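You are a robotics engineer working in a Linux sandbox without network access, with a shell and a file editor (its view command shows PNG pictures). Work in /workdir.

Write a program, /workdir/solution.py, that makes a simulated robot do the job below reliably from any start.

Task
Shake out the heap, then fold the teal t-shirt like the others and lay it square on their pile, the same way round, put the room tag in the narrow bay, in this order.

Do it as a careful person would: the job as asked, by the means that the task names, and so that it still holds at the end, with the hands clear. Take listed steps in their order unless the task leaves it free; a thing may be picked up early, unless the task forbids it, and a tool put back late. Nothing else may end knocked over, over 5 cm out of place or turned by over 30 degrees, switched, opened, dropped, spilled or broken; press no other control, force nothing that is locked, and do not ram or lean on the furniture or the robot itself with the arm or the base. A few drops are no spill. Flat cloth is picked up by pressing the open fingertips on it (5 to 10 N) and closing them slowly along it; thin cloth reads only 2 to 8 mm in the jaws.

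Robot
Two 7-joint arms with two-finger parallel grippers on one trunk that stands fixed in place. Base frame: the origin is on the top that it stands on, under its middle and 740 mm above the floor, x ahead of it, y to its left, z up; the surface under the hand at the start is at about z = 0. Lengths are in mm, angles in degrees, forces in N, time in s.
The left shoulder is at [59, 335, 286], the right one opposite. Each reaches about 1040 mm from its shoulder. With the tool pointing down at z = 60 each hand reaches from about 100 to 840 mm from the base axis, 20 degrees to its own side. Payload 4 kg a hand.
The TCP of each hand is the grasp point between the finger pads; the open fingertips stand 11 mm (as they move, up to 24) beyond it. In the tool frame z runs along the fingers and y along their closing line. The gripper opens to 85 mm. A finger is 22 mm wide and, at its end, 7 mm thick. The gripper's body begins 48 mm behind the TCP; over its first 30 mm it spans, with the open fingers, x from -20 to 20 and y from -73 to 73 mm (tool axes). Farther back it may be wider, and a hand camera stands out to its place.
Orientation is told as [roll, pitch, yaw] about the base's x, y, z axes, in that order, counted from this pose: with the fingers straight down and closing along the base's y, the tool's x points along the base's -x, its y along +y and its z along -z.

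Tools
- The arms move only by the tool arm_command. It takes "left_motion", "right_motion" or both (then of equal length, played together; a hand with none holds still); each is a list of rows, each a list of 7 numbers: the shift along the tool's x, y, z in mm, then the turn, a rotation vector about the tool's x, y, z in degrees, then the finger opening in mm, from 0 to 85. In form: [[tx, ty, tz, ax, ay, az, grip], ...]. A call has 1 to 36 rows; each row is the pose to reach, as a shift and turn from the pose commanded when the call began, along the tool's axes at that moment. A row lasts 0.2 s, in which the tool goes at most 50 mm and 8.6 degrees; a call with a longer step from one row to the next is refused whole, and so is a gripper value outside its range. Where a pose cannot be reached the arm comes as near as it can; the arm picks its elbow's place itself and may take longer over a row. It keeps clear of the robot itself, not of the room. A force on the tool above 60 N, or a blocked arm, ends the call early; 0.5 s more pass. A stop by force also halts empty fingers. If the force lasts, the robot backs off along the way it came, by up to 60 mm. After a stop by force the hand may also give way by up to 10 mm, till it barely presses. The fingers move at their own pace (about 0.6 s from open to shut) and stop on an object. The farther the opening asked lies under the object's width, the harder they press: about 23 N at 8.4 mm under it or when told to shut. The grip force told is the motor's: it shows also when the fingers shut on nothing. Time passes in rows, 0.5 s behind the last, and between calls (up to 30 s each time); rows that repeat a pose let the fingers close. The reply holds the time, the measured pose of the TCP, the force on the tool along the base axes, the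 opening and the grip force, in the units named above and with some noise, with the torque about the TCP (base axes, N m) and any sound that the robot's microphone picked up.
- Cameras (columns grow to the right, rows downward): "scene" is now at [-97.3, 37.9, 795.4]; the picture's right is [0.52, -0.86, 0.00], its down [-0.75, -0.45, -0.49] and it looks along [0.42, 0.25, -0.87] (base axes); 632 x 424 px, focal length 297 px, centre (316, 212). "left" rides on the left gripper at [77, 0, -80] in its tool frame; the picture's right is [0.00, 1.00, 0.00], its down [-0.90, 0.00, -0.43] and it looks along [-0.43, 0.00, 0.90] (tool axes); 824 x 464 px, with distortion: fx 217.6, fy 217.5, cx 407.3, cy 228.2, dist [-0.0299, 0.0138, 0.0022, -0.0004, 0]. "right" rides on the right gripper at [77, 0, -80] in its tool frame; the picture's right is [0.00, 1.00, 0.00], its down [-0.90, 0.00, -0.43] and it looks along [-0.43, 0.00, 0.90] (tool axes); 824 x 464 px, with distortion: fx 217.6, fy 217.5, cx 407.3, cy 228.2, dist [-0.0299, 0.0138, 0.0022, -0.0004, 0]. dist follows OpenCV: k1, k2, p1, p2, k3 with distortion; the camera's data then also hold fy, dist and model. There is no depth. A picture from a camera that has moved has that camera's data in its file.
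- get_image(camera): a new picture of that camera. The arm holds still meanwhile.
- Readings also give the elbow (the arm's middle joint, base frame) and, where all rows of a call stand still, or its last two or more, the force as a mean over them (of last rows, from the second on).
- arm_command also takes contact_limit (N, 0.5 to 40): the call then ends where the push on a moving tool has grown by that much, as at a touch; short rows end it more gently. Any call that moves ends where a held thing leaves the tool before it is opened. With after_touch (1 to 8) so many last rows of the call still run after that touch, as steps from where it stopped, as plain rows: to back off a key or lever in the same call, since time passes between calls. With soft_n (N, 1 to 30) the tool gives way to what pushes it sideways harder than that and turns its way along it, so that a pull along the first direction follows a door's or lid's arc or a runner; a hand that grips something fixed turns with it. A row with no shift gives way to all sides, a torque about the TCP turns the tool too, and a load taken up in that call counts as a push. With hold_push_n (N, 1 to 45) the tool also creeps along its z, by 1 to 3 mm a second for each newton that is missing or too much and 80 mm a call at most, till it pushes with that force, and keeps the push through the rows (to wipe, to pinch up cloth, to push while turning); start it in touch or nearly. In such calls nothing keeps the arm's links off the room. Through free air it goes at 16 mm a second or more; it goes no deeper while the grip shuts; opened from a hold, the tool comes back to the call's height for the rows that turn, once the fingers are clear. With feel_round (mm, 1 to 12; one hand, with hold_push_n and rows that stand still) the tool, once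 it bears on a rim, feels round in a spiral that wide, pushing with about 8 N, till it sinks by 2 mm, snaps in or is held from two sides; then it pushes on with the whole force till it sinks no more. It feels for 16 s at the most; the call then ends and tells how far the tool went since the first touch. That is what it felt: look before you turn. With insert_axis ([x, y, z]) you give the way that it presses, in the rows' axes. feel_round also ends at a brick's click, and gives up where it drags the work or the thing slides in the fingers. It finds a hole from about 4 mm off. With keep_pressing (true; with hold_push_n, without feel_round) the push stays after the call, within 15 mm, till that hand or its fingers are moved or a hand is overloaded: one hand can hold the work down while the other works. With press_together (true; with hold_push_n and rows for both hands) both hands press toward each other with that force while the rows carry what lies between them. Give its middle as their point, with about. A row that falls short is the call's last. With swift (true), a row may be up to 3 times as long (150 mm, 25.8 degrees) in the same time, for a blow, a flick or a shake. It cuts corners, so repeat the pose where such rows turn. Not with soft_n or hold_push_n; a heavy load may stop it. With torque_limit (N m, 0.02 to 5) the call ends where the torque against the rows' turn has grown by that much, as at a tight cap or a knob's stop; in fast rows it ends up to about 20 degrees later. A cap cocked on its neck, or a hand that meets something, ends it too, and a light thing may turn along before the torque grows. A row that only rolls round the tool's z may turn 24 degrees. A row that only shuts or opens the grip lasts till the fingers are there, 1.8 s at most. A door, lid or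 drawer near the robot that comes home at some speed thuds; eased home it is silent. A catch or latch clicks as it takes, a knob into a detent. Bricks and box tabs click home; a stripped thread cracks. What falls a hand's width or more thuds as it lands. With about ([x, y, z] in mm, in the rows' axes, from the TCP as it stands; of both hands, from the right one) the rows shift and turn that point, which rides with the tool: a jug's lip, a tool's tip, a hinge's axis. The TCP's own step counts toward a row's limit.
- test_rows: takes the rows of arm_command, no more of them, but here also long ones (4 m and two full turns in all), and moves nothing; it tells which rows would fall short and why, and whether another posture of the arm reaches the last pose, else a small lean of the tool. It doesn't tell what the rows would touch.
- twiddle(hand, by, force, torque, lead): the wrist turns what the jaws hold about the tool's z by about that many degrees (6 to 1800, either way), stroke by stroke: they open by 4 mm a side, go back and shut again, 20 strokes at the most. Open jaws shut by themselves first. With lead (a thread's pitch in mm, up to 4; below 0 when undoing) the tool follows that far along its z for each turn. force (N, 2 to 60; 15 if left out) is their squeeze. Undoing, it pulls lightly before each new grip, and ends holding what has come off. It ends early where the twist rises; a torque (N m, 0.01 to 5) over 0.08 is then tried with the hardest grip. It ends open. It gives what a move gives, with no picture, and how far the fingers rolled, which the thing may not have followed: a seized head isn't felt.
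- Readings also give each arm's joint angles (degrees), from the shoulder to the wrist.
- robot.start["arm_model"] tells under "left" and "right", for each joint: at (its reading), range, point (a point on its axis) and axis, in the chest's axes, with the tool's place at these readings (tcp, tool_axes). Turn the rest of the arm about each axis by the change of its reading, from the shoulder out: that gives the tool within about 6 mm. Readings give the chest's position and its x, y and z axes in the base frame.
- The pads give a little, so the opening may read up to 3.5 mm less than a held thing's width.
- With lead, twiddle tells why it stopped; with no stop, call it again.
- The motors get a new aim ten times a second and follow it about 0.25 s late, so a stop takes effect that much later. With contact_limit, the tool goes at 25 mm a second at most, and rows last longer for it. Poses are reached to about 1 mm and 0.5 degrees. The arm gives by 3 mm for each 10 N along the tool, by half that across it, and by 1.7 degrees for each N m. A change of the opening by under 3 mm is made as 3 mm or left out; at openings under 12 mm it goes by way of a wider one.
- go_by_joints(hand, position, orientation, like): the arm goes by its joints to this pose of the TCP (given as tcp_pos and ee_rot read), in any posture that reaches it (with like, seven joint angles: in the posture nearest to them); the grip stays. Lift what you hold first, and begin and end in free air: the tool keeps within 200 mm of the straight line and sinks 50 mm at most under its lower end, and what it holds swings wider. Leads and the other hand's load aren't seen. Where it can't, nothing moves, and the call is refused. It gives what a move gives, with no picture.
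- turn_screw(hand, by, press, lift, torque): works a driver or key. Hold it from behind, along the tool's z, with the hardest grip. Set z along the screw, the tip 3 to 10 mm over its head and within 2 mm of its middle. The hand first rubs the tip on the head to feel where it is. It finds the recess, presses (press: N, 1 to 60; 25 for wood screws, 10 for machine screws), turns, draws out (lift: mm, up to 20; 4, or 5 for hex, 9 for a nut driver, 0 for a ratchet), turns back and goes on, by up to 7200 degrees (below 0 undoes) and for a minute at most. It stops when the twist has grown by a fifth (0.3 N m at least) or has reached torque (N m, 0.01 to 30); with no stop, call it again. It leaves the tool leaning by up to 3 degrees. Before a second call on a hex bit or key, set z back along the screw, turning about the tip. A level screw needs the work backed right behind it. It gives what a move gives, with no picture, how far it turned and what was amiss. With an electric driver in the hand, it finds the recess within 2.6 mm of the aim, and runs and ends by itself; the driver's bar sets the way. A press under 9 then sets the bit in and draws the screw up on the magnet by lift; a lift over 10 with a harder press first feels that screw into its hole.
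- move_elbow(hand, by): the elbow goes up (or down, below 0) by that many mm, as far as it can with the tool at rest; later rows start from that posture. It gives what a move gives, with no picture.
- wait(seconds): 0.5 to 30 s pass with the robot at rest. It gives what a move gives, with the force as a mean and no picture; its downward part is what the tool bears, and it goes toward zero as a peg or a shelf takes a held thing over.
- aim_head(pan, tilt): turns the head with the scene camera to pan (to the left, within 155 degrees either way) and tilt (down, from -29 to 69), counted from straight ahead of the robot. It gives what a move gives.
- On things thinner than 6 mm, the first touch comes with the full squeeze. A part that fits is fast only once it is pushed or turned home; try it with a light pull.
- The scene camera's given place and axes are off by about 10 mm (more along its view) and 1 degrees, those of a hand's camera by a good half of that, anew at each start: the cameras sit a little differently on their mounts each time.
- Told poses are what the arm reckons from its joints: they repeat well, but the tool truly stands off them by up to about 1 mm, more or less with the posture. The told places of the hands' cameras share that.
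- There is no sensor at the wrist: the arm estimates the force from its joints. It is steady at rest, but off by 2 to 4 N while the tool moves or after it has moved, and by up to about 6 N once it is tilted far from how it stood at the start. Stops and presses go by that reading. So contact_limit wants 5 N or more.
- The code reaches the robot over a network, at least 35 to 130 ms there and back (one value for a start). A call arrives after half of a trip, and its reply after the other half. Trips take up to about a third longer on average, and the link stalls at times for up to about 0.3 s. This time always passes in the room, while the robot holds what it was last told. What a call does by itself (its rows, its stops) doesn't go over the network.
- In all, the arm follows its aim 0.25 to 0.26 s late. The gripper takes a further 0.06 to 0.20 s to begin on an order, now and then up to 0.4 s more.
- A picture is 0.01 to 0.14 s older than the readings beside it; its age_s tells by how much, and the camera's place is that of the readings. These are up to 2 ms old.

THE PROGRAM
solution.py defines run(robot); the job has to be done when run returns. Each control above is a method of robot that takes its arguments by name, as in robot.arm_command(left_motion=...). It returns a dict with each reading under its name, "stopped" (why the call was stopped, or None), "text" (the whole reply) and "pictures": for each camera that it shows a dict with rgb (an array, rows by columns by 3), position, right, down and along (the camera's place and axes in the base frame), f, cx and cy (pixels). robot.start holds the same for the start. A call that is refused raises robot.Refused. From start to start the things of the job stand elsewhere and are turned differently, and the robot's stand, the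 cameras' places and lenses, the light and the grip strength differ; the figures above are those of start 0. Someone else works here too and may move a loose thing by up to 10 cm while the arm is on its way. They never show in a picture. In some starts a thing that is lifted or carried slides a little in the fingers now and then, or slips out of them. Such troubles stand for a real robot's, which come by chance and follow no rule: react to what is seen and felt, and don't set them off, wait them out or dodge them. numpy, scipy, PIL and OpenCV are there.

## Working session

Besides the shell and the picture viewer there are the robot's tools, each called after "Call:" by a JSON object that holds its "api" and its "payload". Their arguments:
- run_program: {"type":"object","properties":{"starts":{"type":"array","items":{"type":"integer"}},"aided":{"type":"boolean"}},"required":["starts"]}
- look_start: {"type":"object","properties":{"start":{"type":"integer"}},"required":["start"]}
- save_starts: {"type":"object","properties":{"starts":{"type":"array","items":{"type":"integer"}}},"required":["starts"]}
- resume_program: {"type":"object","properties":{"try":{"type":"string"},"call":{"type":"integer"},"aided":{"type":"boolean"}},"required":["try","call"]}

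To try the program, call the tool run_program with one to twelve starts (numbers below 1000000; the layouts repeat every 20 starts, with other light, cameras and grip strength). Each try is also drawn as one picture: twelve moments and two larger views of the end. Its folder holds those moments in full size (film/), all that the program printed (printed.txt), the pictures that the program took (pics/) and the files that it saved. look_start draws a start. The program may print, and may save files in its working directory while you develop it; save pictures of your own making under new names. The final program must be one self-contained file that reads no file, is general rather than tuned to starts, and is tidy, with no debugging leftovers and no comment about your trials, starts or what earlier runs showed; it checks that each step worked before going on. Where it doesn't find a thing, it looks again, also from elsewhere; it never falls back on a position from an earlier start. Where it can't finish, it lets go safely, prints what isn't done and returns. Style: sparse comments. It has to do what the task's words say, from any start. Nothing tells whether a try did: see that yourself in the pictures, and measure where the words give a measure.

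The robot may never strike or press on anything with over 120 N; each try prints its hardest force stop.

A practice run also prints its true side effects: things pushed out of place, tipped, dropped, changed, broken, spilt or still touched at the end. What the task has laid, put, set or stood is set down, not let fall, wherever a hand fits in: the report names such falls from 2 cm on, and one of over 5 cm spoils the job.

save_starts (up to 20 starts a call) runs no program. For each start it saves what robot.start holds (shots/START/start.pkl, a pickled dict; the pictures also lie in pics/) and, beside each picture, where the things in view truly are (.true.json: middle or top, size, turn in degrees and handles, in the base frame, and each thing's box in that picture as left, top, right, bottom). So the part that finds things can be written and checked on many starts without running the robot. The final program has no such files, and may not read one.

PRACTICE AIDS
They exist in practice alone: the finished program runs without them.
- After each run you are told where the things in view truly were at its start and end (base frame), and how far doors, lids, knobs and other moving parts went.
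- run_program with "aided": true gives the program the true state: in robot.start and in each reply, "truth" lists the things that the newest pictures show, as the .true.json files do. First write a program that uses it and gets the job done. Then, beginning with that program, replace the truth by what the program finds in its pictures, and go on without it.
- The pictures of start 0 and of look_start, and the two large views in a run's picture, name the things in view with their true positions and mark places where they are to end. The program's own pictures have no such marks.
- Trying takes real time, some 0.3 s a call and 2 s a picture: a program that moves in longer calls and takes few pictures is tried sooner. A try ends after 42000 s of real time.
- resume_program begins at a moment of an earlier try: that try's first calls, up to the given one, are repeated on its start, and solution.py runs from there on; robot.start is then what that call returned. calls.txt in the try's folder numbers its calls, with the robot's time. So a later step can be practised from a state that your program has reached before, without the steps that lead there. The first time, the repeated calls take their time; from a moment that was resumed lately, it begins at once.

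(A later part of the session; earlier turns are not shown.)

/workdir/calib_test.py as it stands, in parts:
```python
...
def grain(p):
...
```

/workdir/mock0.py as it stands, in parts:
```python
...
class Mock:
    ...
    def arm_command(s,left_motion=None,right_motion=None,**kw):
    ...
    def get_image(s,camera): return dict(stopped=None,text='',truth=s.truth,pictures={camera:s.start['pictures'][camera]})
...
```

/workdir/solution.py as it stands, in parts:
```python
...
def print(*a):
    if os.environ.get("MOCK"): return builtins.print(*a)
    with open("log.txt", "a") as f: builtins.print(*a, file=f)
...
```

View /workdir/view/a.png

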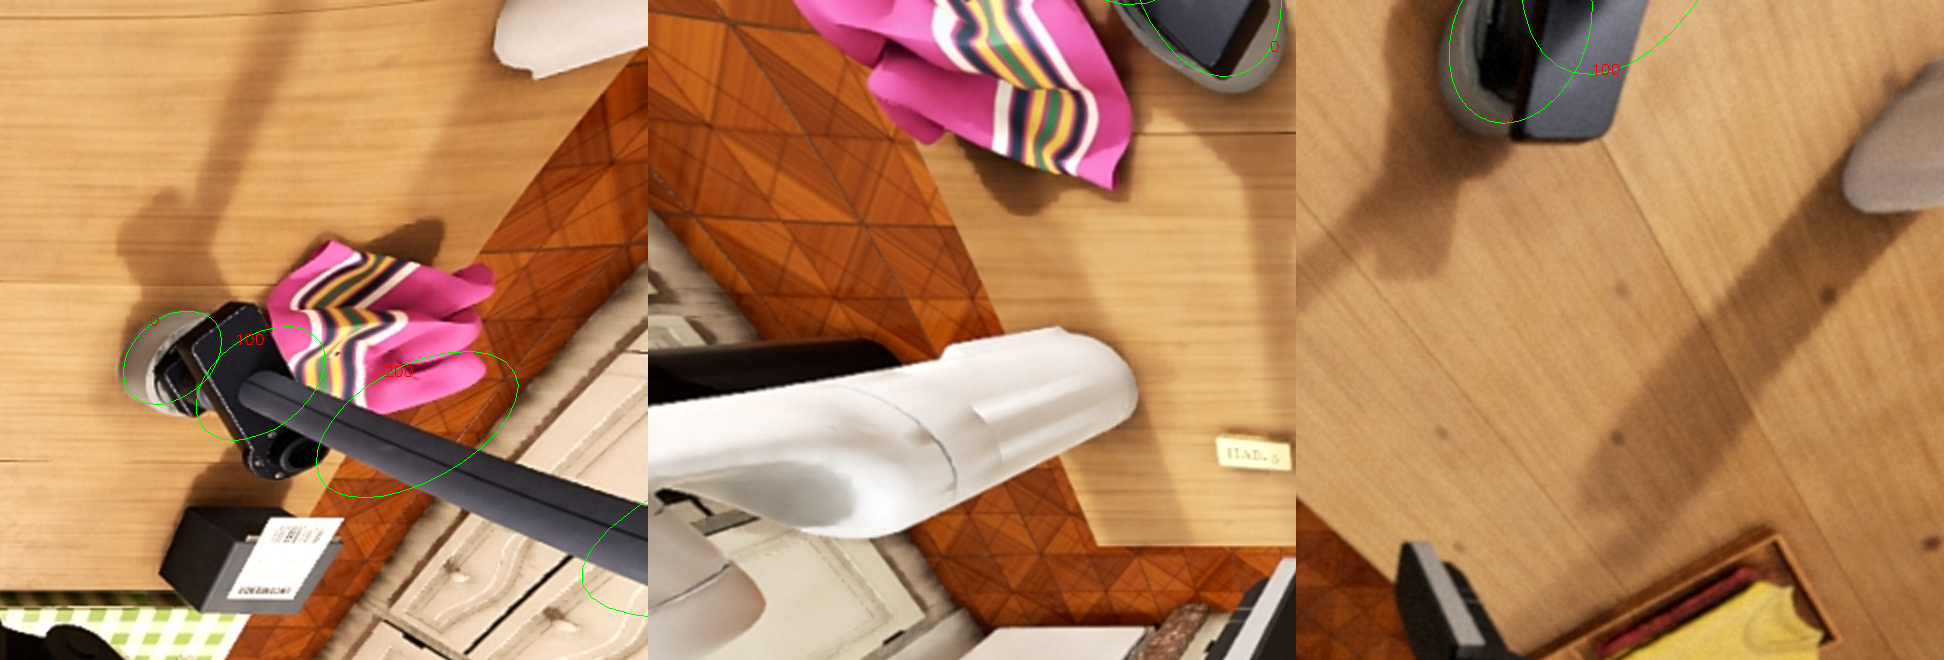

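```bash
cd /workdir; mkdir -p src; cat > src/motion.py <<'E'
import itertools

import cv2
import numpy as np
from scipy.optimize import least_squares
from scipy.spatial.transform import Rotation

HANDS = ("left", "right")
SHOULDER = {"left": np.array([60.0, 330.0, 286.0]), "right": np.array([60.0, -330.0, 286.0])}
UPPER_ARM, FOREARM, WRIST_TO_TCP = 421.0, 314.0, 310.0
TOOL_DOWN = np.diag([-1.0, 1.0, -1.0])
YAW, GRIP, LEAN = 3, 4, slice(5, 7)  # a pose is x, y, z, yaw, opening, lean of the fingers (2)


def heading(v):
    return float(np.degrees(np.arctan2(v[1], v[0])))


def direction(angle):
    return np.array([np.cos(np.radians(angle)), np.sin(np.radians(angle))])


def wrap(angle, period=360.0):
    return (angle + period / 2) % period - period / 2


def unit(v):
    return np.asarray(v, float) / max(np.linalg.norm(v), 1e-9)


def left_of(v):
    return np.array([-v[1], v[0]])


def tool_axes(yaw, lean):
    tilt = Rotation.from_rotvec([lean[1], -lean[0], 0.0], degrees=True)
    return (tilt * Rotation.from_euler("z", yaw, degrees=True)).as_matrix() @ TOOL_DOWN


def tip_depth(opening, lean=(0.0, 0.0)):
    """How far the fingertips stand below the TCP."""
    tilt = np.radians(np.hypot(*lean))
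    length = np.sqrt(57.15 ** 2 - (opening / 2 - 5.2) ** 2) - 32.9
    return length * np.cos(tilt) + 11.0 * np.sin(tilt)


def strain(hand, xyz, lean):
    """By how much a pose lies outside the arm's easy range; 0 inside it."""
    tilt = np.radians(np.hypot(*lean))
    fingers = np.r_[np.sin(tilt) * unit(lean), -np.cos(tilt)]
    wrist = np.asarray(xyz, float) - WRIST_TO_TCP * fingers - SHOULDER[hand]
    span = np.linalg.norm(wrist)
    inner = np.arccos(np.clip((FOREARM ** 2 + span ** 2 - UPPER_ARM ** 2) / (2 * FOREARM * span), -1, 1))
    slope = np.arcsin(wrist[2] / span) - inner
    forearm = np.r_[np.cos(slope) * unit(wrist[:2]), np.sin(slope)]
    bend = np.degrees(np.arccos(np.clip(forearm @ fingers, -1, 1)))
    return max(span - 718, 275 - span, 150 - np.hypot(*wrist[:2]), 4 * (bend - 108), 0.0)


def easy_lean(hand, xyz, along=None):
    """The least lean, in or out along one line, that brings a place within reach."""
    line = unit(np.asarray(xyz[:2]) - SHOULDER[hand][:2]) if along is None else along
    tilts = sorted(range(-40, 71, 2) if along is None else range(-40, 41, 2), key=abs)
    return line * min(tilts, key=lambda t: strain(hand, xyz, line * t))


def wrist_twist(hand, xy, yaw):
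    return yaw + 180 - heading(np.asarray(xy[:2]) - SHOULDER[hand][:2])


def easy_yaw(hand, yaw, stops, period=180):
    """The equivalent yaw that twists the wrist least over the stops (place, turn since the first)."""
    options = [wrap(yaw, period) + period * k for k in range(-3, 2)]
    return min(options, key=lambda y: max(abs(wrist_twist(hand, xy, y + turn)) for xy, turn in stops))


class Arms:
    def __init__(self, robot):
        self.robot = robot
        self.reading = robot.start
        self.pose = {h: np.r_[0, 0, 0, self.reading[h + "_ee_rot"][2], self.width(h), 0, 0] for h in HANDS}
        self.take(robot.start)

    def take(self, reply):
        self.reading = reply
        for h in HANDS:
            axes = self.axes(h)
            lean = unit(axes[:2, 2]) * np.degrees(np.arccos(np.clip(-axes[2, 2], -1, 1)))
            roll = tool_axes(0, lean).T @ axes
            self.pose[h][:3] = reply[h + "_tcp_pos"]
            self.pose[h][YAW] += wrap(-heading(roll[:2, 0]) - self.pose[h][YAW])
            self.pose[h][LEAN] = lean

    def axes(self, hand):
        return Rotation.from_euler("xyz", self.reading[hand + "_ee_rot"], degrees=True).as_matrix() @ TOOL_DOWN

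    def width(self, hand):
        return float(self.reading[hand + "_width"])

    def xy(self, hand):
        return self.pose[hand][:2].copy()

    def aim(self, hand, xy=None, z=None, yaw=None, grip=None, lean=None):
        """A pose; what is left out stays as it is, but the lean is chosen for reach."""
        now = self.pose[hand]
        xyz = np.r_[now[:2] if xy is None else xy, now[2] if z is None else z]
        return np.r_[xyz, now[YAW] if yaw is None else yaw, now[GRIP] if grip is None else grip,
                     easy_lean(hand, xyz) if lean is None else lean]

    def go(self, paths, pace=48.0, **options):
        """Lead the hands together through their poses, at most pace mm a row."""
        paths = {h: np.vstack([self.pose[h], p]) for h, p in paths.items()}
        count = max(len(p) for p in paths.values())
        paths = {h: np.vstack([p] + [p[-1]] * (count - len(p))) for h, p in paths.items()}
        swift = pace > 49
        turn = 20.0 if swift else 8.0
        rows = {h: [] for h in paths}
        for i in range(1, count):
            steps = {h: p[i] - p[i - 1] for h, p in paths.items()}
            parts = max(max(np.linalg.norm(d[:3]) / pace, np.hypot(abs(d[YAW]) + 0.35 * np.hypot(*d[LEAN]), np.hypot(*d[LEAN])) / turn)
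                        for d in steps.values())
            parts = max(1, int(np.ceil(parts)))
            for h, d in steps.items():
                rows[h] += [paths[h][i - 1] + d * k / parts for k in range(1, parts + 1)]
        if swift:
            options["swift"] = True
        for first in range(0, len(rows[h]), 36):
            if not self.play({h: r[first:first + 36] for h, r in rows.items()}, **options):
                return False
        return True

    def play(self, rows, **options):
        call = {}
        for h, poses in rows.items():
            axes, origin = self.axes(h), self.pose[h][:3]
            call[h + "_motion"] = [
                np.r_[axes.T @ (p[:3] - origin),
                      Rotation.from_matrix(axes.T @ tool_axes(p[YAW], p[LEAN])).as_rotvec(degrees=True),
                      np.clip(p[GRIP], 0, 85)].tolist() for p in poses]
        reply = self.robot.arm_command(**call, **options)
        for h, poses in rows.items():
            self.pose[h][YAW:LEAN.start] = poses[-1][YAW:LEAN.start]
        self.take(reply)
        miss = max(np.linalg.norm(self.pose[h][:3] - poses[-1][:3]) for h, poses in rows.items())
        log("MOVE", len(poses), options or "", "t=%.1f" % reply["t"], "miss %.0f" % miss, *["%s %s w %.1f F %s" % (h[0], np.round(self.pose[h][[0, 1, 2, 3, 5, 6]]).astype(int).tolist(), self.width(h), reply[h + "_contact_force"]) for h in rows], ("\nTEXT " + str(reply["stopped"]) + " | " + reply["text"].replace("\n", " | ")) if reply["stopped"] or miss > 15 else "")  #DBG
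        return not reply["stopped"] and miss < 20
E
cat > src/debug.py <<'E'
import os, time, pickle  #DBG
_T0 = time.time()  #DBG
def log(*a):  #DBG
    if os.environ.get("MOCK"): return print(*a)  #DBG
    with open("log.txt", "a") as f: print("[%d]" % (time.time() - _T0), *a, file=f)  #DBG
_N = [0]  #DBG
def snap(name, im, marks=(), lines=()):  #DBG
    im = np.ascontiguousarray(im[:, :, ::-1])  #DBG
    for l in lines: cv2.polylines(im, [np.round(to_cells(l)).astype(np.int32)], True, (0, 0, 255), 1)  #DBG
    for m in marks: cv2.circle(im, tuple(np.round(to_cells(m)).astype(int).tolist()), 2, (0, 255, 255), -1)  #DBG
    _N[0] += 1  #DBG
    cv2.imwrite(os.environ.get("MOCK", ".") + "/s%02d_%s.jpg" % (_N[0], name), im)  #DBG
E
cat > src/vision.py <<'E'


CELL, MAP_ORIGIN, MAP_SIZE = 1.5, np.array([-150.0, -600.0]), (800, 1050)
MAP_XY = MAP_ORIGIN + CELL * np.stack(np.meshgrid(*map(np.arange, MAP_SIZE), indexing="ij"), -1)


def to_cells(xy):
    """Base x, y as OpenCV's column, row of the map."""
    return ((np.asarray(xy, float) - MAP_ORIGIN) / CELL)[..., ::-1]


def to_base(cells):
    return MAP_ORIGIN + CELL * np.asarray(cells, float)[..., ::-1]


def disc(radius):
    size = 2 * int(round(radius / CELL)) + 1
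    return cv2.getStructuringElement(cv2.MORPH_ELLIPSE, (size, size))


class View:
    """A picture with its camera's place, corrected by a shift and a turn on the mount."""

    def __init__(self, camera, picture, mount=np.zeros(6)):
        self.camera, self.picture = camera, picture
        told = np.array([picture["right"], picture["down"], picture["along"]], float).T
        self.position = np.asarray(picture["position"], float) + told @ mount[:3]
        self.axes = told @ Rotation.from_rotvec(mount[3:], degrees=True).as_matrix()
        self.focal = np.array([picture["f"], picture.get("fy", picture["f"])])
        self.centre = np.array([picture["cx"], picture["cy"]])

    def rays(self, xy, z=0.0):
        local = (xy - self.position[:2]) @ self.axes[:2] + (z - self.position[2]) * self.axes[2]
        return local / np.maximum(local[..., 2:], 1.0)

    def meet(self, rays, z=0.0):
        d = rays @ self.axes.T
        return self.position[:2] + d[..., :2] * (z - self.position[2]) / d[..., 2:]

    def sample(self, xy, z=0.0):
        """The colours at these places of a level plane, and where they can be seen."""
        rays = self.rays(xy, z).astype(np.float32)
        x, y = np.clip(rays[..., 0], -3, 3), np.clip(rays[..., 1], -3, 3)
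        k1, k2, p1, p2, k3 = map(float, self.picture.get("dist", np.zeros(5)))
        r2 = x * x + y * y
        gain = 1 + r2 * (k1 + r2 * (k2 + r2 * k3))
        u = np.float32(self.centre[0] + self.focal[0] * (x * gain + 2 * p1 * x * y + p2 * (r2 + 2 * x * x)))
        v = np.float32(self.centre[1] + self.focal[1] * (y * gain + p1 * (r2 + 2 * y * y) + 2 * p2 * x * y))
        rgb = np.ascontiguousarray(self.picture["rgb"], np.uint8)
        seen = (u > 1) & (u < rgb.shape[1] - 2) & (v > 1) & (v < rgb.shape[0] - 2)
        if self.camera != "scene":
            seen &= y < 0.2  # the fingers fill the rest
        return cv2.remap(rgb, u, v, cv2.INTER_CUBIC), seen

    def top(self, z=0.0):
        return self.sample(MAP_XY, z)


def chroma(rgb):
    f = cv2.GaussianBlur(rgb.astype(np.float32), (0, 0), 1.0) + 4
    return np.log(f[..., 0] / f[..., 1]), np.log(f[..., 1] / f[..., 2]), f[..., 1]


def wood_mask(rgb, seen):
    red, yellow, light = chroma(rgb)
    warm = seen & (red > 0.05) & (red < 0.55) & (yellow > 0.1) & (yellow < 0.8) & (light > 60)
    if not warm.any():
        return warm.astype(np.uint8)
    wood = seen & (abs(red - np.median(red[warm])) < 0.12) & (abs(yellow - np.median(yellow[warm])) < 0.2)
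    return cv2.morphologyEx(wood.astype(np.uint8), cv2.MORPH_CLOSE, disc(5))


def teal_mask(rgb):
    f = cv2.GaussianBlur(rgb.astype(np.float32), (0, 0), 0.7)
    r, g, b = f[..., 0], f[..., 1], f[..., 2]
    teal = ((g + b) / 2 - r) / (r + g + b + 20)
    core = (teal > 0.1) & (b > 0.72 * g) & (g > 0.68 * b)
    core = cv2.morphologyEx(core.astype(np.uint8), cv2.MORPH_OPEN, disc(1.5))
    return (cv2.dilate(core, disc(4.5)) > 0) & (teal > 0.02)


def outline_of(mask, least=0.0):
    """The largest patch's outline, anticlockwise, a point every 3 mm."""
    contours = cv2.findContours(mask.astype(np.uint8), cv2.RETR_EXTERNAL, cv2.CHAIN_APPROX_NONE)[0]
    if not contours or max(map(cv2.contourArea, contours)) * CELL ** 2 <= least:
        return None
    points = to_base(max(contours, key=cv2.contourArea)[:, 0])
    if cv2.contourArea(points.astype(np.float32), True) < 0:
        points = points[::-1]
    points = sum(np.roll(points, k, 0) for k in range(-1, 2)) / 3
    points = np.vstack([points, points[:1]])
    run = np.r_[0, np.cumsum(np.linalg.norm(np.diff(points, axis=0), axis=1))]
    at = np.linspace(0, run[-1], int(run[-1] / 3), endpoint=False)
    return np.stack([np.interp(at, run, points[:, k]) for k in (0, 1)], 1)


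def area_of(outline):
    return cv2.contourArea(outline.astype(np.float32))


def middle_of(outline):
    m = cv2.moments(outline.astype(np.float32))
    return np.array([m["m10"], m["m01"]]) / m["m00"]


def inward_at(outline, i, reach=7):
    return left_of(unit(outline[(i + reach) % len(outline)] - outline[i - reach]))


def grain_of(view):
    rgb, seen = view.top()
    seen &= np.linalg.norm(MAP_XY - view.position[:2], axis=-1) < 1.3 * view.position[2]
    light = np.log(chroma(rgb)[2])
    return light - cv2.GaussianBlur(light, (0, 0), 6), cv2.erode(wood_mask(rgb, seen), np.ones((45, 45)))


def match_grain(a, b, half=20, search=16):
    """Pairs of places at which two maps show the same marks in the wood."""
    rim = half + search
    both = np.pad((a[1] & b[1])[rim + 1:-rim - 1, rim + 1:-rim - 1], rim + 1)
    marks = cv2.goodFeaturesToTrack(a[0], 50, 0.02, 22, mask=both, blockSize=15)
    pairs = []
    for c, r in [] if marks is None else marks.reshape(-1, 2).astype(int):
        score = cv2.matchTemplate(b[0][r - rim:r + rim + 1, c - rim:c + rim + 1],
                                  a[0][r - half:r + half + 1, c - half:c + half + 1], cv2.TM_CCOEFF_NORMED)
        i, j = np.unravel_index(score.argmax(), score.shape)
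        best = score[i, j]
        if best < 0.6 or not (0 < i < 2 * search and 0 < j < 2 * search):
            continue
        fine = [(hi - lo) / (4 * best - 2 * hi - 2 * lo + 1e-9)
                for lo, hi in ((score[i - 1, j], score[i + 1, j]), (score[i, j - 1], score[i, j + 1]))]
        score[max(i - 4, 0):i + 5, max(j - 4, 0):j + 5] = -1
        if best - score.max() > 0.06:
            pairs.append([MAP_XY[r, c], MAP_XY[r, c] + CELL * (np.array([i, j]) + fine - search)])
    return np.array(pairs).reshape(-1, 2, 2)


class Eyes:
    CAMERAS = ("left", "right", "scene")

    def __init__(self, robot):
        self.robot = robot
        self.mount = {c: np.zeros(6) for c in self.CAMERAS}

    def view(self, camera, picture=None):
        if picture is None:
            reply = self.robot.get_image(camera=camera)
            picture = reply["pictures"][camera]
            for t in reply.get("truth", []):  #DBG
                if "teal" in t["name"]: self.truth = t; log("TRUTH", camera, np.array(t["own_corners"] + [t["neck"]]).astype(int).tolist(), t["lies_open"], t["top_z"], t["corners"])  #DBG
        return View(camera, picture, self.mount[camera])

    def calibrate(self, views):
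        """Find how the cameras sit on their mounts, so that all views agree on the table's grain."""
        spread = np.array([8, 8, 8, 0.8, 0.8, 0.8])
        for loss in ("soft_l1", "cauchy"):
            grains = [grain_of(v) for v in views]
            ties = []
            for i, j in itertools.combinations(range(len(views)), 2):
                pairs = match_grain(grains[i], grains[j])
                if len(pairs):
                    ties.append((i, j, views[i].rays(pairs[:, 0]), views[j].rays(pairs[:, 1])))

            def misfit(x):
                mount = dict(zip(self.CAMERAS, x.reshape(3, 6)))
                moved = [View(v.camera, v.picture, mount[v.camera]) for v in views]
                gaps = [(moved[i].meet(a) - moved[j].meet(b)).ravel() for i, j, a, b in ties]
                return np.concatenate(gaps + [(x.reshape(3, 6) / spread).ravel()])

            fit = least_squares(misfit, np.ravel([self.mount[c] for c in self.CAMERAS]), loss=loss)
            self.mount = dict(zip(self.CAMERAS, fit.x.reshape(3, 6)))
            views = [self.view(v.camera, v.picture) for v in views]
        log("CALIB", len(fit.fun) // 2, np.median(abs(fit.fun)).round(2), fit.x.reshape(3, 6).round(2).tolist())  #DBG
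        return views


def teal_outline(views, z=4.0):
    """The outline of what every view that sees a place shows as teal."""
    teal, bare = np.zeros(MAP_SIZE, bool), np.zeros(MAP_SIZE, bool)
    for view in views:
        rgb, seen = view.top(z)
        mask = teal_mask(rgb)
        red, yellow, _ = chroma(rgb)
        teal |= seen & mask
        bare |= seen & ~mask & (red > 0.02) & (yellow > 0.1)
    return outline_of(cv2.morphologyEx((teal & ~bare).astype(np.uint8), cv2.MORPH_OPEN, disc(3)), 3000)
E
cat > exp/e4.py <<'E'


def uv(u, v):
    return np.array([u - v, u + v]) / 2 ** 0.5


def pinch(arms, grasps, z=0.0):
    """grasps: hand -> (place of the finger that stays, way to the other finger, opening, yaw, lean)."""
    start = {}
    for h, (xy, way, opening, yaw, lean) in grasps.items():
        centre = xy + way * opening / 2
        lean = easy_lean(h, np.r_[centre, 25], direction(yaw)) if lean is None else lean
        tilt = np.radians(np.hypot(*lean))
        start[h] = arms.aim(h, centre - unit(lean) * (22 * np.sin(tilt) - 11 * (1 - np.cos(tilt))), z + tip_depth(opening, lean) + 4, yaw, opening, lean)
    up = np.r_[0, 0, 1, 0, 0, 0, 0]
    arms.go({h: [p + 90 * up] for h, p in start.items()}, pace=90)
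    arms.go({h: [p + 15 * up, p] for h, p in start.items()})
    rows = {}
    for h, (xy, way, opening, yaw, lean) in grasps.items():
        p = start[h].copy(); p[2] = arms.pose[h][2]
        rows[h] = [p] * 3 + [p + np.r_[-way * opening / 2 * f, 0, 0, -opening * f, 0, 0] for f in (0.25, 0.5, 0.75, 1, 1.02)]
    arms.play(rows, hold_push_n=7)


def let_go(arms, ways, opening=36, press=False):
    paths = {}
    for h, way in ways.items():
        p = arms.pose[h].copy()
        dz = tip_depth(opening) - tip_depth(0) if press else 0
        q = p + np.r_[way * opening / 2, dz, 0, opening - p[GRIP], 0, 0]
        paths[h] = [(p + q) / 2, q, q + [0, 0, 1, 0, 0, 0, 0], q + [0, 0, 20, 0, 0, 0, 0], q + [0, 0, 66, 0, 0, 0, 0]]
    arms.go(paths)


def shake(poses):
    return [poses + [0, 0, dz, 0, 0, 0, 0] for dz in (0, -70, -70, 0, 0, -70, -70, 0, 0)]


def survey(arms, eyes, centre, axis, name, z=4.0, height=370):
    d = direction(axis)
    at = {"left": centre + 20 * d + 130 * left_of(d), "right": centre + 20 * d - 130 * left_of(d)}
    arms.go({h: [arms.aim(h, z=max(arms.pose[h][2], 160), lean=arms.pose[h][LEAN]), arms.aim(h, at[h], height, easy_yaw(h, axis + 180, [(at[h], 0)], 360))] for h in HANDS}, pace=100)
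    views = [eyes.view(h) for h in HANDS]
    outline = teal_outline(views, z)
    snap(name, views[0].top(z)[0], lines=[outline])
    snap(name + "R", views[1].top(z)[0])
    return outline


def lay(arms, end, axis, half, length, yaws, z_end, hang=None):
    d, n = direction(axis), left_of(direction(axis))
    paths = {}
    for h, side in (("left", 1), ("right", -1)):
        def at(back, z):
            return arms.aim(h, end - back * d + side * half * n, z, yaws[h])
        top = at(length - 110, length + 90)
        first = arms.aim(h, z=220, lean=arms.pose[h][LEAN])
        first[:2] += 0.3 * (top[:2] - first[:2])
        paths[h] = [first] + shake(top) + [at(length + 45, length + 60), at(length + 45, length + 30)]
    arms.go(paths, pace=80)
    paths = {}
    for h, side in (("left", 1), ("right", -1)):
        paths[h] = [at(length - 15, length - 10), at(length * 0.6, length * 0.5 + 10), at(length * 0.3, length * 0.2 + 20), at(45, 50), at(0, z_end + 4), at(0, z_end)]
    return arms.go(paths)


VAR = {(417, 468): (125, "along", "out", "hem", "fold"), (384, 495): (125, "across", "on", "collar", "fold"), (427, 460): (100, "along", "on", "hem", "fold"),
       (398, 484): (150, "along", "out", "hem", "open"), (433, 535): (100, "across", "out", "collar", "fold"), (492, 527): (150, "across", "on", "hem", "fold")}


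def run(robot):
    arms, eyes = Arms(robot), Eyes(robot)
    half, smode, side_mode, half_mode, carry_mode = VAR[tuple(int(round(x)) for x in robot.start["left_tcp_pos"][:2])]
    log("VARIANT", half, smode, side_mode, half_mode, carry_mode)
    T = {t["name"]: t for t in robot.start["truth"]}
    bay = T["narrow bay"]; pile_axis = bay["yaw"] + 90.7
    pile = np.array(bay["top"][:2]) + 153 * direction(pile_axis)
    views = [eyes.view(c, p) for c, p in robot.start["pictures"].items()]
    for l, r in (((430, 330, 330, -90), (330, -100, 300, -70)), ((330, 200, 260, -180), (330, -120, 330, -160)), ((400, 200, 330, -270), (330, -150, 280, -250))):
        arms.go({h: [arms.aim(h, p[:2], p[2], p[3])] for h, p in (("left", l), ("right", r))}, pace=100)
        views += [eyes.view(h) for h in HANDS]
    views = eyes.calibrate(views)
    c = middle_of(teal_outline([v for v in views if v.camera == "left"]))
    arms.go({"left": [arms.aim("left", c + [30, 0], 250, -180)], "right": [arms.aim("right", (330, -330), 330, -135)]}, pace=100)
    v = eyes.view("left")
    heap = teal_outline([v, views[2] if views[2].camera == "left" else views[1]])
    c = middle_of(heap)
    long = np.linalg.eigh(np.cov(heap.T))[1][:, 1]; long *= np.sign(long @ c)
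    far = heap[(heap - c) @ long > ((heap - c) @ long).max() - 25].mean(0)
    i = np.argmin(np.linalg.norm(heap - far, axis=1)); inward = inward_at(heap, i, 10)
    p = heap[i] + 13 * inward
    snap("heap", v.top(4)[0], [p], [heap])
    yaw = easy_yaw("left", heading(inward), [(p, 0)], 360)
    pinch(arms, {"left": (p - 25 * left_of(inward), left_of(inward), 50, yaw, None)}, 3)
    A, B = uv(190, -290), uv(540, 60)
    top = arms.aim("left", (400, 200), 570, yaw)
    dyaw = yaw + 0
    arms.go({"left": [arms.aim("left", p + 60 * inward, 250), arms.aim("left", p + 130 * inward - [0, 40], 480)] + shake(top) + [arms.aim("left", A, 500)]}, pace=80)
    ryaw = -180
    arms.go({"left": [arms.aim("left", A + 0.12 * (B - A), 440), arms.aim("left", A + 0.6 * (B - A), 190), arms.aim("left", B, 55)],
             "right": [arms.aim("right", (330, -330), 330), arms.aim("right", (330, -250), 300, -120), arms.aim("right", A + [0, 30], 230, -90)]}, pace=60)
    v = eyes.view("right"); strip = teal_outline([v])
    hand = arms.xy("left"); i = np.argmax(np.linalg.norm(strip - hand, axis=1)); inward = unit(hand - strip[i])
    p = strip[i] + 13 * inward; span = np.hypot(np.linalg.norm(p - hand), 30)
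    snap("strip", v.top(4)[0], [p], [strip]); log("span", span)
    pinch(arms, {"right": (p - 20 * left_of(inward), left_of(inward), 40, easy_yaw("right", heading(inward), [(p, 0)], 360) if False else wrap(heading(inward)) - 180, None)}, 2)
    turn = wrap(135 - heading(hand - p))
    lay(arms, uv(500, -225), 45, 0.485 * span, 300, {h: arms.pose[h][YAW] + (turn if h == "right" else -45) for h in HANDS}, 30)
    let_go(arms, {h: np.zeros(2) for h in HANDS}, 50)
    centre, axis = uv(330, -200), 45
    o = survey(arms, eyes, centre, axis, "diag")

    N = np.array(eyes.truth["neck"][:2], float)
    i0 = np.argmin(np.linalg.norm(o - N, axis=1)); idx = {}
    for h, step in (("left", -1), ("right", 1)):
        i = i0
        while np.linalg.norm(o[i % len(o)] - o[i0]) < half: i += step
        idx[h] = i % len(o)
    if (o[idx["left"]] - o[idx["right"]])[1] < 0: idx = {"left": idx["right"], "right": idx["left"]}
    line = unit(o[idx["left"]] - o[idx["right"]]); turn = wrap(axis + 90 - heading(line))
    end = uv(505, -205); n = left_of(direction(axis)); grasps = {}
    for h, side in (("left", 1), ("right", -1)):
        inward = inward_at(o, idx[h])
        if smode == "along":
            way = side * line; xy = o[idx[h]] + 13 * inward - 18 * way
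        else:
            way = -unit(left_of(line) * np.sign(left_of(line) @ inward)); xy = o[idx[h]] - 27 * way
        yaw = easy_yaw(h, heading(way) - 90, [(xy, 0), (end + side * half * n, turn), (uv(80, -205) + side * half * n, turn)])
        grasps[h] = (xy, way, 36, yaw, None)
    snap("shoulders", eyes.view("left").top(4)[0], [g[0] for g in grasps.values()] + [N], [o])
    pinch(arms, grasps, 1)
    gap = np.linalg.norm(arms.xy("left") - arms.xy("right"))
    lay(arms, end, axis, gap / 2, 380, {h: arms.pose[h][YAW] + turn for h in HANDS}, 26 if smode == "along" else 29)
    eyes.view("scene")
    let_go(arms, {"left": n, "right": -n} if smode == "along" else {h: direction(axis) for h in HANDS}, 36, smode == "along")
    o = survey(arms, eyes, centre, axis, "flat")
    pickle.dump((o, eyes.truth), open(os.environ.get("MOCK", ".") + "/flat.pkl", "wb"))

    K = np.array(eyes.truth["own_corners"], float)[:, :2]; N = np.array(eyes.truth["neck"][:2], float)
    d = unit(N - K[:2].mean(0)); n = left_of(d); axis = heading(d)
    y = (o - N) @ d; top, bottom = y.max(), y.min()
    low = o[(y > bottom + 40) & (y < bottom + 150)]; x = (low - N) @ n
    mid = (np.median(x[x > 0]) + np.median(x[x < 0])) / 2
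    O = N + top * d + mid / 2 * n
    log("length", top - bottom, "width", np.median(x[x > 0]) - np.median(x[x < 0]), "axis", axis, "mid", mid)
    if not (330 < top - bottom < 480) or abs(axis - 45) > 30: return
    depth, opening = (27, 38) if side_mode == "out" else (34, 28)
    for side in (-1, 1):
        x, y = side * (o - O) @ n, (o - O) @ d
        hem_y = y[x > 110].min() + 22
        hem_x = x[abs(y - hem_y) < 12].max()
        k = np.argmax(np.where(y > -260, x, 0))
        pts = {"right": (hem_x - depth, hem_y), "left": (x[k] - depth - 5, y[k] + 5)}
        way = side * n
        grasps = {}
        for h, (px, py) in pts.items():
            xy = O + px * way + py * d
            grasps[h] = (xy, way, opening, easy_yaw(h, axis + 180, [(xy, 0)], 360), -15 * d if h == "right" and side == 1 else None)
        log("side", side, pts)
        pinch(arms, grasps, 1)
        paths = {}
        for h, (px, py) in pts.items():
            p = arms.pose[h].copy(); r = px - 93 - 2
            paths[h] = [p + np.r_[-way * r * (1 - np.cos(a)), 0.75 * r * np.sin(a) + 8 * min(1, a), 0, 0, 0, 0] for a in np.radians([20, 45, 70, 95, 120, 145, 165, 180])]
        arms.go(paths)
        let_go(arms, {h: -way for h in HANDS}, 36)
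        o = survey(arms, eyes, centre, axis, "side%d" % side, 6)
    x, y = (o - O) @ n, (o - O) @ d
    log("strip x", [(int(a), x[abs(y - a) < 10].min().round(), x[abs(y - a) < 10].max().round()) for a in np.linspace(y.min() + 15, -40, 6)], "y", y.min(), y.max())
    crease = y.max() - 229
    grasps, rad = {}, {}
    for h, side in (("left", 1), ("right", -1)):
        near = abs(x - side * 66) < 10
        way = -d if half_mode == "hem" else d
        py = y[near].min() + depth if half_mode == "hem" else y[near].max() - depth
        xy = O + side * 66 * n + py * d
        rad[h] = abs(py - crease) - 5
        grasps[h] = (xy, way, opening, easy_yaw(h, axis + 90, [(xy, 0)], 360), -side * n * (6 if h == "left" else 18))
    pinch(arms, grasps, 3)
    paths = {}
    for h in HANDS:
        p = arms.pose[h].copy(); r = rad[h]
        paths[h] = [p + np.r_[-way * r * (1 - np.cos(a)), 0.7 * r * np.sin(a) + 14 * min(1, a), 0, 0, 0, 0] for a in np.radians([15, 35, 55, 75, 95, 115, 135, 152, 167, 180])]
    arms.go(paths)
    let_go(arms, {h: -way for h in HANDS}, 36)
    o = survey(arms, eyes, O - (115 if half_mode == "hem" else 330) * d, axis, "half", 10, 300)
    x, y = (o - O) @ n, (o - O) @ d
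    log("package x", x.min(), x.max(), "y", y.min(), y.max())
    mx = (np.percentile(x, 8) + np.percentile(x, 92)) / 2
    if carry_mode == "open": way = d
    edge = (y[abs(x - mx) < 15] * (way @ d)).max() * (way @ d)
    depth, opening = (30, 42) if carry_mode == "fold" else (50, 60)
    xy = O + mx * n + edge * d - depth * way
    turn = wrap(pile_axis - axis - 180) if carry_mode == "fold" else wrap(pile_axis - axis)
    yaw = easy_yaw("left", axis + 90, [(xy, 0), (pile, turn)])
    arms.go({"right": [arms.aim("right", (300, -330), 300)]}, pace=100)
    pinch(arms, {"left": (xy, way, opening, yaw, None)}, 6)
    e = direction(pile_axis) * (1 if carry_mode == "fold" else -1)
    goal = pile - (114 - 18) * e
    p0 = arms.xy("left")
    arms.go({"left": [arms.aim("left", p0 - 25 * way, 90), arms.aim("left", p0 - 90 * way, 200), arms.aim("left", p0 - 150 * way, 310, yaw + turn / 3), arms.aim("left", goal + 270 * e, 320, yaw + turn)]}, pace=60)
    eyes.view("right"); eyes.view("scene")
    arms.go({"left": [arms.aim("left", goal + b * e, z) for b, z in ((255, 275), (200, 235), (130, 170), (60, 115), (20, 92), (0, 84))]}, pace=40)
    let_go(arms, {"left": -e}, 42)
    arms.go({"left": [arms.aim("left", z=200), arms.aim("left", pile + [-10, 0], 260)]}, pace=100)
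    v = eyes.view("left"); o = teal_outline([v], 60); e = direction(pile_axis)
    snap("final", v.top(60)[0], lines=[o, np.array([pile + a * 114.5 * e + b * 94.5 * left_of(e) for a, b in ((1, 1), (1, -1), (-1, -1), (-1, 1))])])
    eyes.view("right")
    log("final", ((o - pile) @ e).min(), ((o - pile) @ e).max(), ((o - pile) @ left_of(e)).min(), ((o - pile) @ left_of(e)).max())
E
cat src/motion.py src/debug.py src/vision.py exp/e4.py > solution.py; python3 -c "import solution"
```

```text
(no output)
```

```bash
cd /workdir; ls; ls src exp runs; cat src/motion.py
```

```text
calib_test.py
exp
geo.py
kin.py
lib0.py
lib1.py
lst.py
mock0.py
mont.py
pics
runs
sheet.py
shots
solution.py
src
start0
trymock.py
view
exp:
e1.py
e2.py
e3.py
e4.py

runs:
002_start1
003_start0
003_start11
003_start13
003_start14
003_start16
003_start17
003_start2
003_start4
003_start6
003_start8
004_start12
004_start16
004_start4
004_start6
004_start7
004_start8
005_start12
005_start16
005_start4
005_start6
005_start7
005_start8

src:
debug.py
motion.py
vision.py
import itertools

import cv2
import numpy as np
from scipy.optimize import least_squares
from scipy.spatial.transform import Rotation

HANDS = ("left", "right")
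SHOULDER = {"left": np.array([60.0, 330.0, 286.0]), "right": np.array([60.0, -330.0, 286.0])}
UPPER_ARM, FOREARM, WRIST_TO_TCP = 421.0, 314.0, 310.0
TOOL_DOWN = np.diag([-1.0, 1.0, -1.0])
YAW, GRIP, LEAN = 3, 4, slice(5, 7)  # a pose is x, y, z, yaw, opening, lean of the fingers (2)


def heading(v):
    return float(np.degrees(np.arctan2(v[1], v[0])))


def direction(angle):
    return np.array([np.cos(np.radians(angle)), np.sin(np.radians(angle))])


def wrap(angle, period=360.0):
    return (angle + period / 2) % period - period / 2


def unit(v):
    return np.asarray(v, float) / max(np.linalg.norm(v), 1e-9)


def left_of(v):
    return np.array([-v[1], v[0]])


def tool_axes(yaw, lean):
    tilt = Rotation.from_rotvec([lean[1], -lean[0], 0.0], degrees=True)
    return (tilt * Rotation.from_euler("z", yaw, degrees=True)).as_matrix() @ TOOL_DOWN


def tip_depth(opening, lean=(0.0, 0.0)):
    """How far the fingertips stand below the TCP."""
    tilt = np.radians(np.hypot(*lean))
    length = np.sqrt(57.15 ** 2 - (opening / 2 - 5.2) ** 2) - 32.9
    return length * np.cos(tilt) + 11.0 * np.sin(tilt)


def strain(hand, xyz, lean):
    """By how much a pose lies outside the arm's easy range; 0 inside it."""
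    tilt = np.radians(np.hypot(*lean))
    fingers = np.r_[np.sin(tilt) * unit(lean), -np.cos(tilt)]
    wrist = np.asarray(xyz, float) - WRIST_TO_TCP * fingers - SHOULDER[hand]
    span = np.linalg.norm(wrist)
    inner = np.arccos(np.clip((FOREARM ** 2 + span ** 2 - UPPER_ARM ** 2) / (2 * FOREARM * span), -1, 1))
    slope = np.arcsin(wrist[2] / span) - inner
    forearm = np.r_[np.cos(slope) * unit(wrist[:2]), np.sin(slope)]
    bend = np.degrees(np.arccos(np.clip(forearm @ fingers, -1, 1)))
    return max(span - 718, 275 - span, 150 - np.hypot(*wrist[:2]), 4 * (bend - 108), 0.0)


def easy_lean(hand, xyz, along=None):
    """The least lean, in or out along one line, that brings a place within reach."""
    line = unit(np.asarray(xyz[:2]) - SHOULDER[hand][:2]) if along is None else along
    tilts = sorted(range(-40, 71, 2) if along is None else range(-40, 41, 2), key=abs)
    return line * min(tilts, key=lambda t: strain(hand, xyz, line * t))


def wrist_twist(hand, xy, yaw):
    return yaw + 180 - heading(np.asarray(xy[:2]) - SHOULDER[hand][:2])


def easy_yaw(hand, yaw, stops, period=180):
    """The equivalent yaw that twists the wrist least over the stops (place, turn since the first)."""
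    options = [wrap(yaw, period) + period * k for k in range(-3, 2)]
    return min(options, key=lambda y: max(abs(wrist_twist(hand, xy, y + turn)) for xy, turn in stops))


class Arms:
    def __init__(self, robot):
        self.robot = robot
        self.reading = robot.start
        self.pose = {h: np.r_[0, 0, 0, self.reading[h + "_ee_rot"][2], self.width(h), 0, 0] for h in HANDS}
        self.take(robot.start)

    def take(self, reply):
        self.reading = reply
        for h in HANDS:
            axes = self.axes(h)
            lean = unit(axes[:2, 2]) * np.degrees(np.arccos(np.clip(-axes[2, 2], -1, 1)))
            roll = tool_axes(0, lean).T @ axes
            self.pose[h][:3] = reply[h + "_tcp_pos"]
            self.pose[h][YAW] += wrap(-heading(roll[:2, 0]) - self.pose[h][YAW])
            self.pose[h][LEAN] = lean

    def axes(self, hand):
        return Rotation.from_euler("xyz", self.reading[hand + "_ee_rot"], degrees=True).as_matrix() @ TOOL_DOWN

    def width(self, hand):
        return float(self.reading[hand + "_width"])

    def xy(self, hand):
        return self.pose[hand][:2].copy()

    def aim(self, hand, xy=None, z=None, yaw=None, grip=None, lean=None):
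        """A pose; what is left out stays as it is, but the lean is chosen for reach."""
        now = self.pose[hand]
        xyz = np.r_[now[:2] if xy is None else xy, now[2] if z is None else z]
        return np.r_[xyz, now[YAW] if yaw is None else yaw, now[GRIP] if grip is None else grip,
                     easy_lean(hand, xyz) if lean is None else lean]

    def go(self, paths, pace=48.0, **options):
        """Lead the hands together through their poses, at most pace mm a row."""
        paths = {h: np.vstack([self.pose[h], p]) for h, p in paths.items()}
        count = max(len(p) for p in paths.values())
        paths = {h: np.vstack([p] + [p[-1]] * (count - len(p))) for h, p in paths.items()}
        swift = pace > 49
        turn = 20.0 if swift else 8.0
        rows = {h: [] for h in paths}
        for i in range(1, count):
            steps = {h: p[i] - p[i - 1] for h, p in paths.items()}
            parts = max(max(np.linalg.norm(d[:3]) / pace, np.hypot(abs(d[YAW]) + 0.35 * np.hypot(*d[LEAN]), np.hypot(*d[LEAN])) / turn)
                        for d in steps.values())
            parts = max(1, int(np.ceil(parts)))
            for h, d in steps.items():
                rows[h] += [paths[h][i - 1] + d * k / parts for k in range(1, parts + 1)]
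        if swift:
            options["swift"] = True
        for first in range(0, len(rows[h]), 36):
            if not self.play({h: r[first:first + 36] for h, r in rows.items()}, **options):
                return False
        return True

    def play(self, rows, **options):
        call = {}
        for h, poses in rows.items():
            axes, origin = self.axes(h), self.pose[h][:3]
            call[h + "_motion"] = [
                np.r_[axes.T @ (p[:3] - origin),
                      Rotation.from_matrix(axes.T @ tool_axes(p[YAW], p[LEAN])).as_rotvec(degrees=True),
                      np.clip(p[GRIP], 0, 85)].tolist() for p in poses]
        reply = self.robot.arm_command(**call, **options)
        for h, poses in rows.items():
            self.pose[h][YAW:LEAN.start] = poses[-1][YAW:LEAN.start]
        self.take(reply)
        miss = max(np.linalg.norm(self.pose[h][:3] - poses[-1][:3]) for h, poses in rows.items())
        log("MOVE", len(poses), options or "", "t=%.1f" % reply["t"], "miss %.0f" % miss, *["%s %s w %.1f F %s" % (h[0], np.round(self.pose[h][[0, 1, 2, 3, 5, 6]]).astype(int).tolist(), self.width(h), reply[h + "_contact_force"]) for h in rows], ("\nTEXT " + str(reply["stopped"]) + " | " + reply["text"].replace("\n", " | ")) if reply["stopped"] or miss > 15 else "")  #DBG
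        return not reply["stopped"] and miss < 20
```

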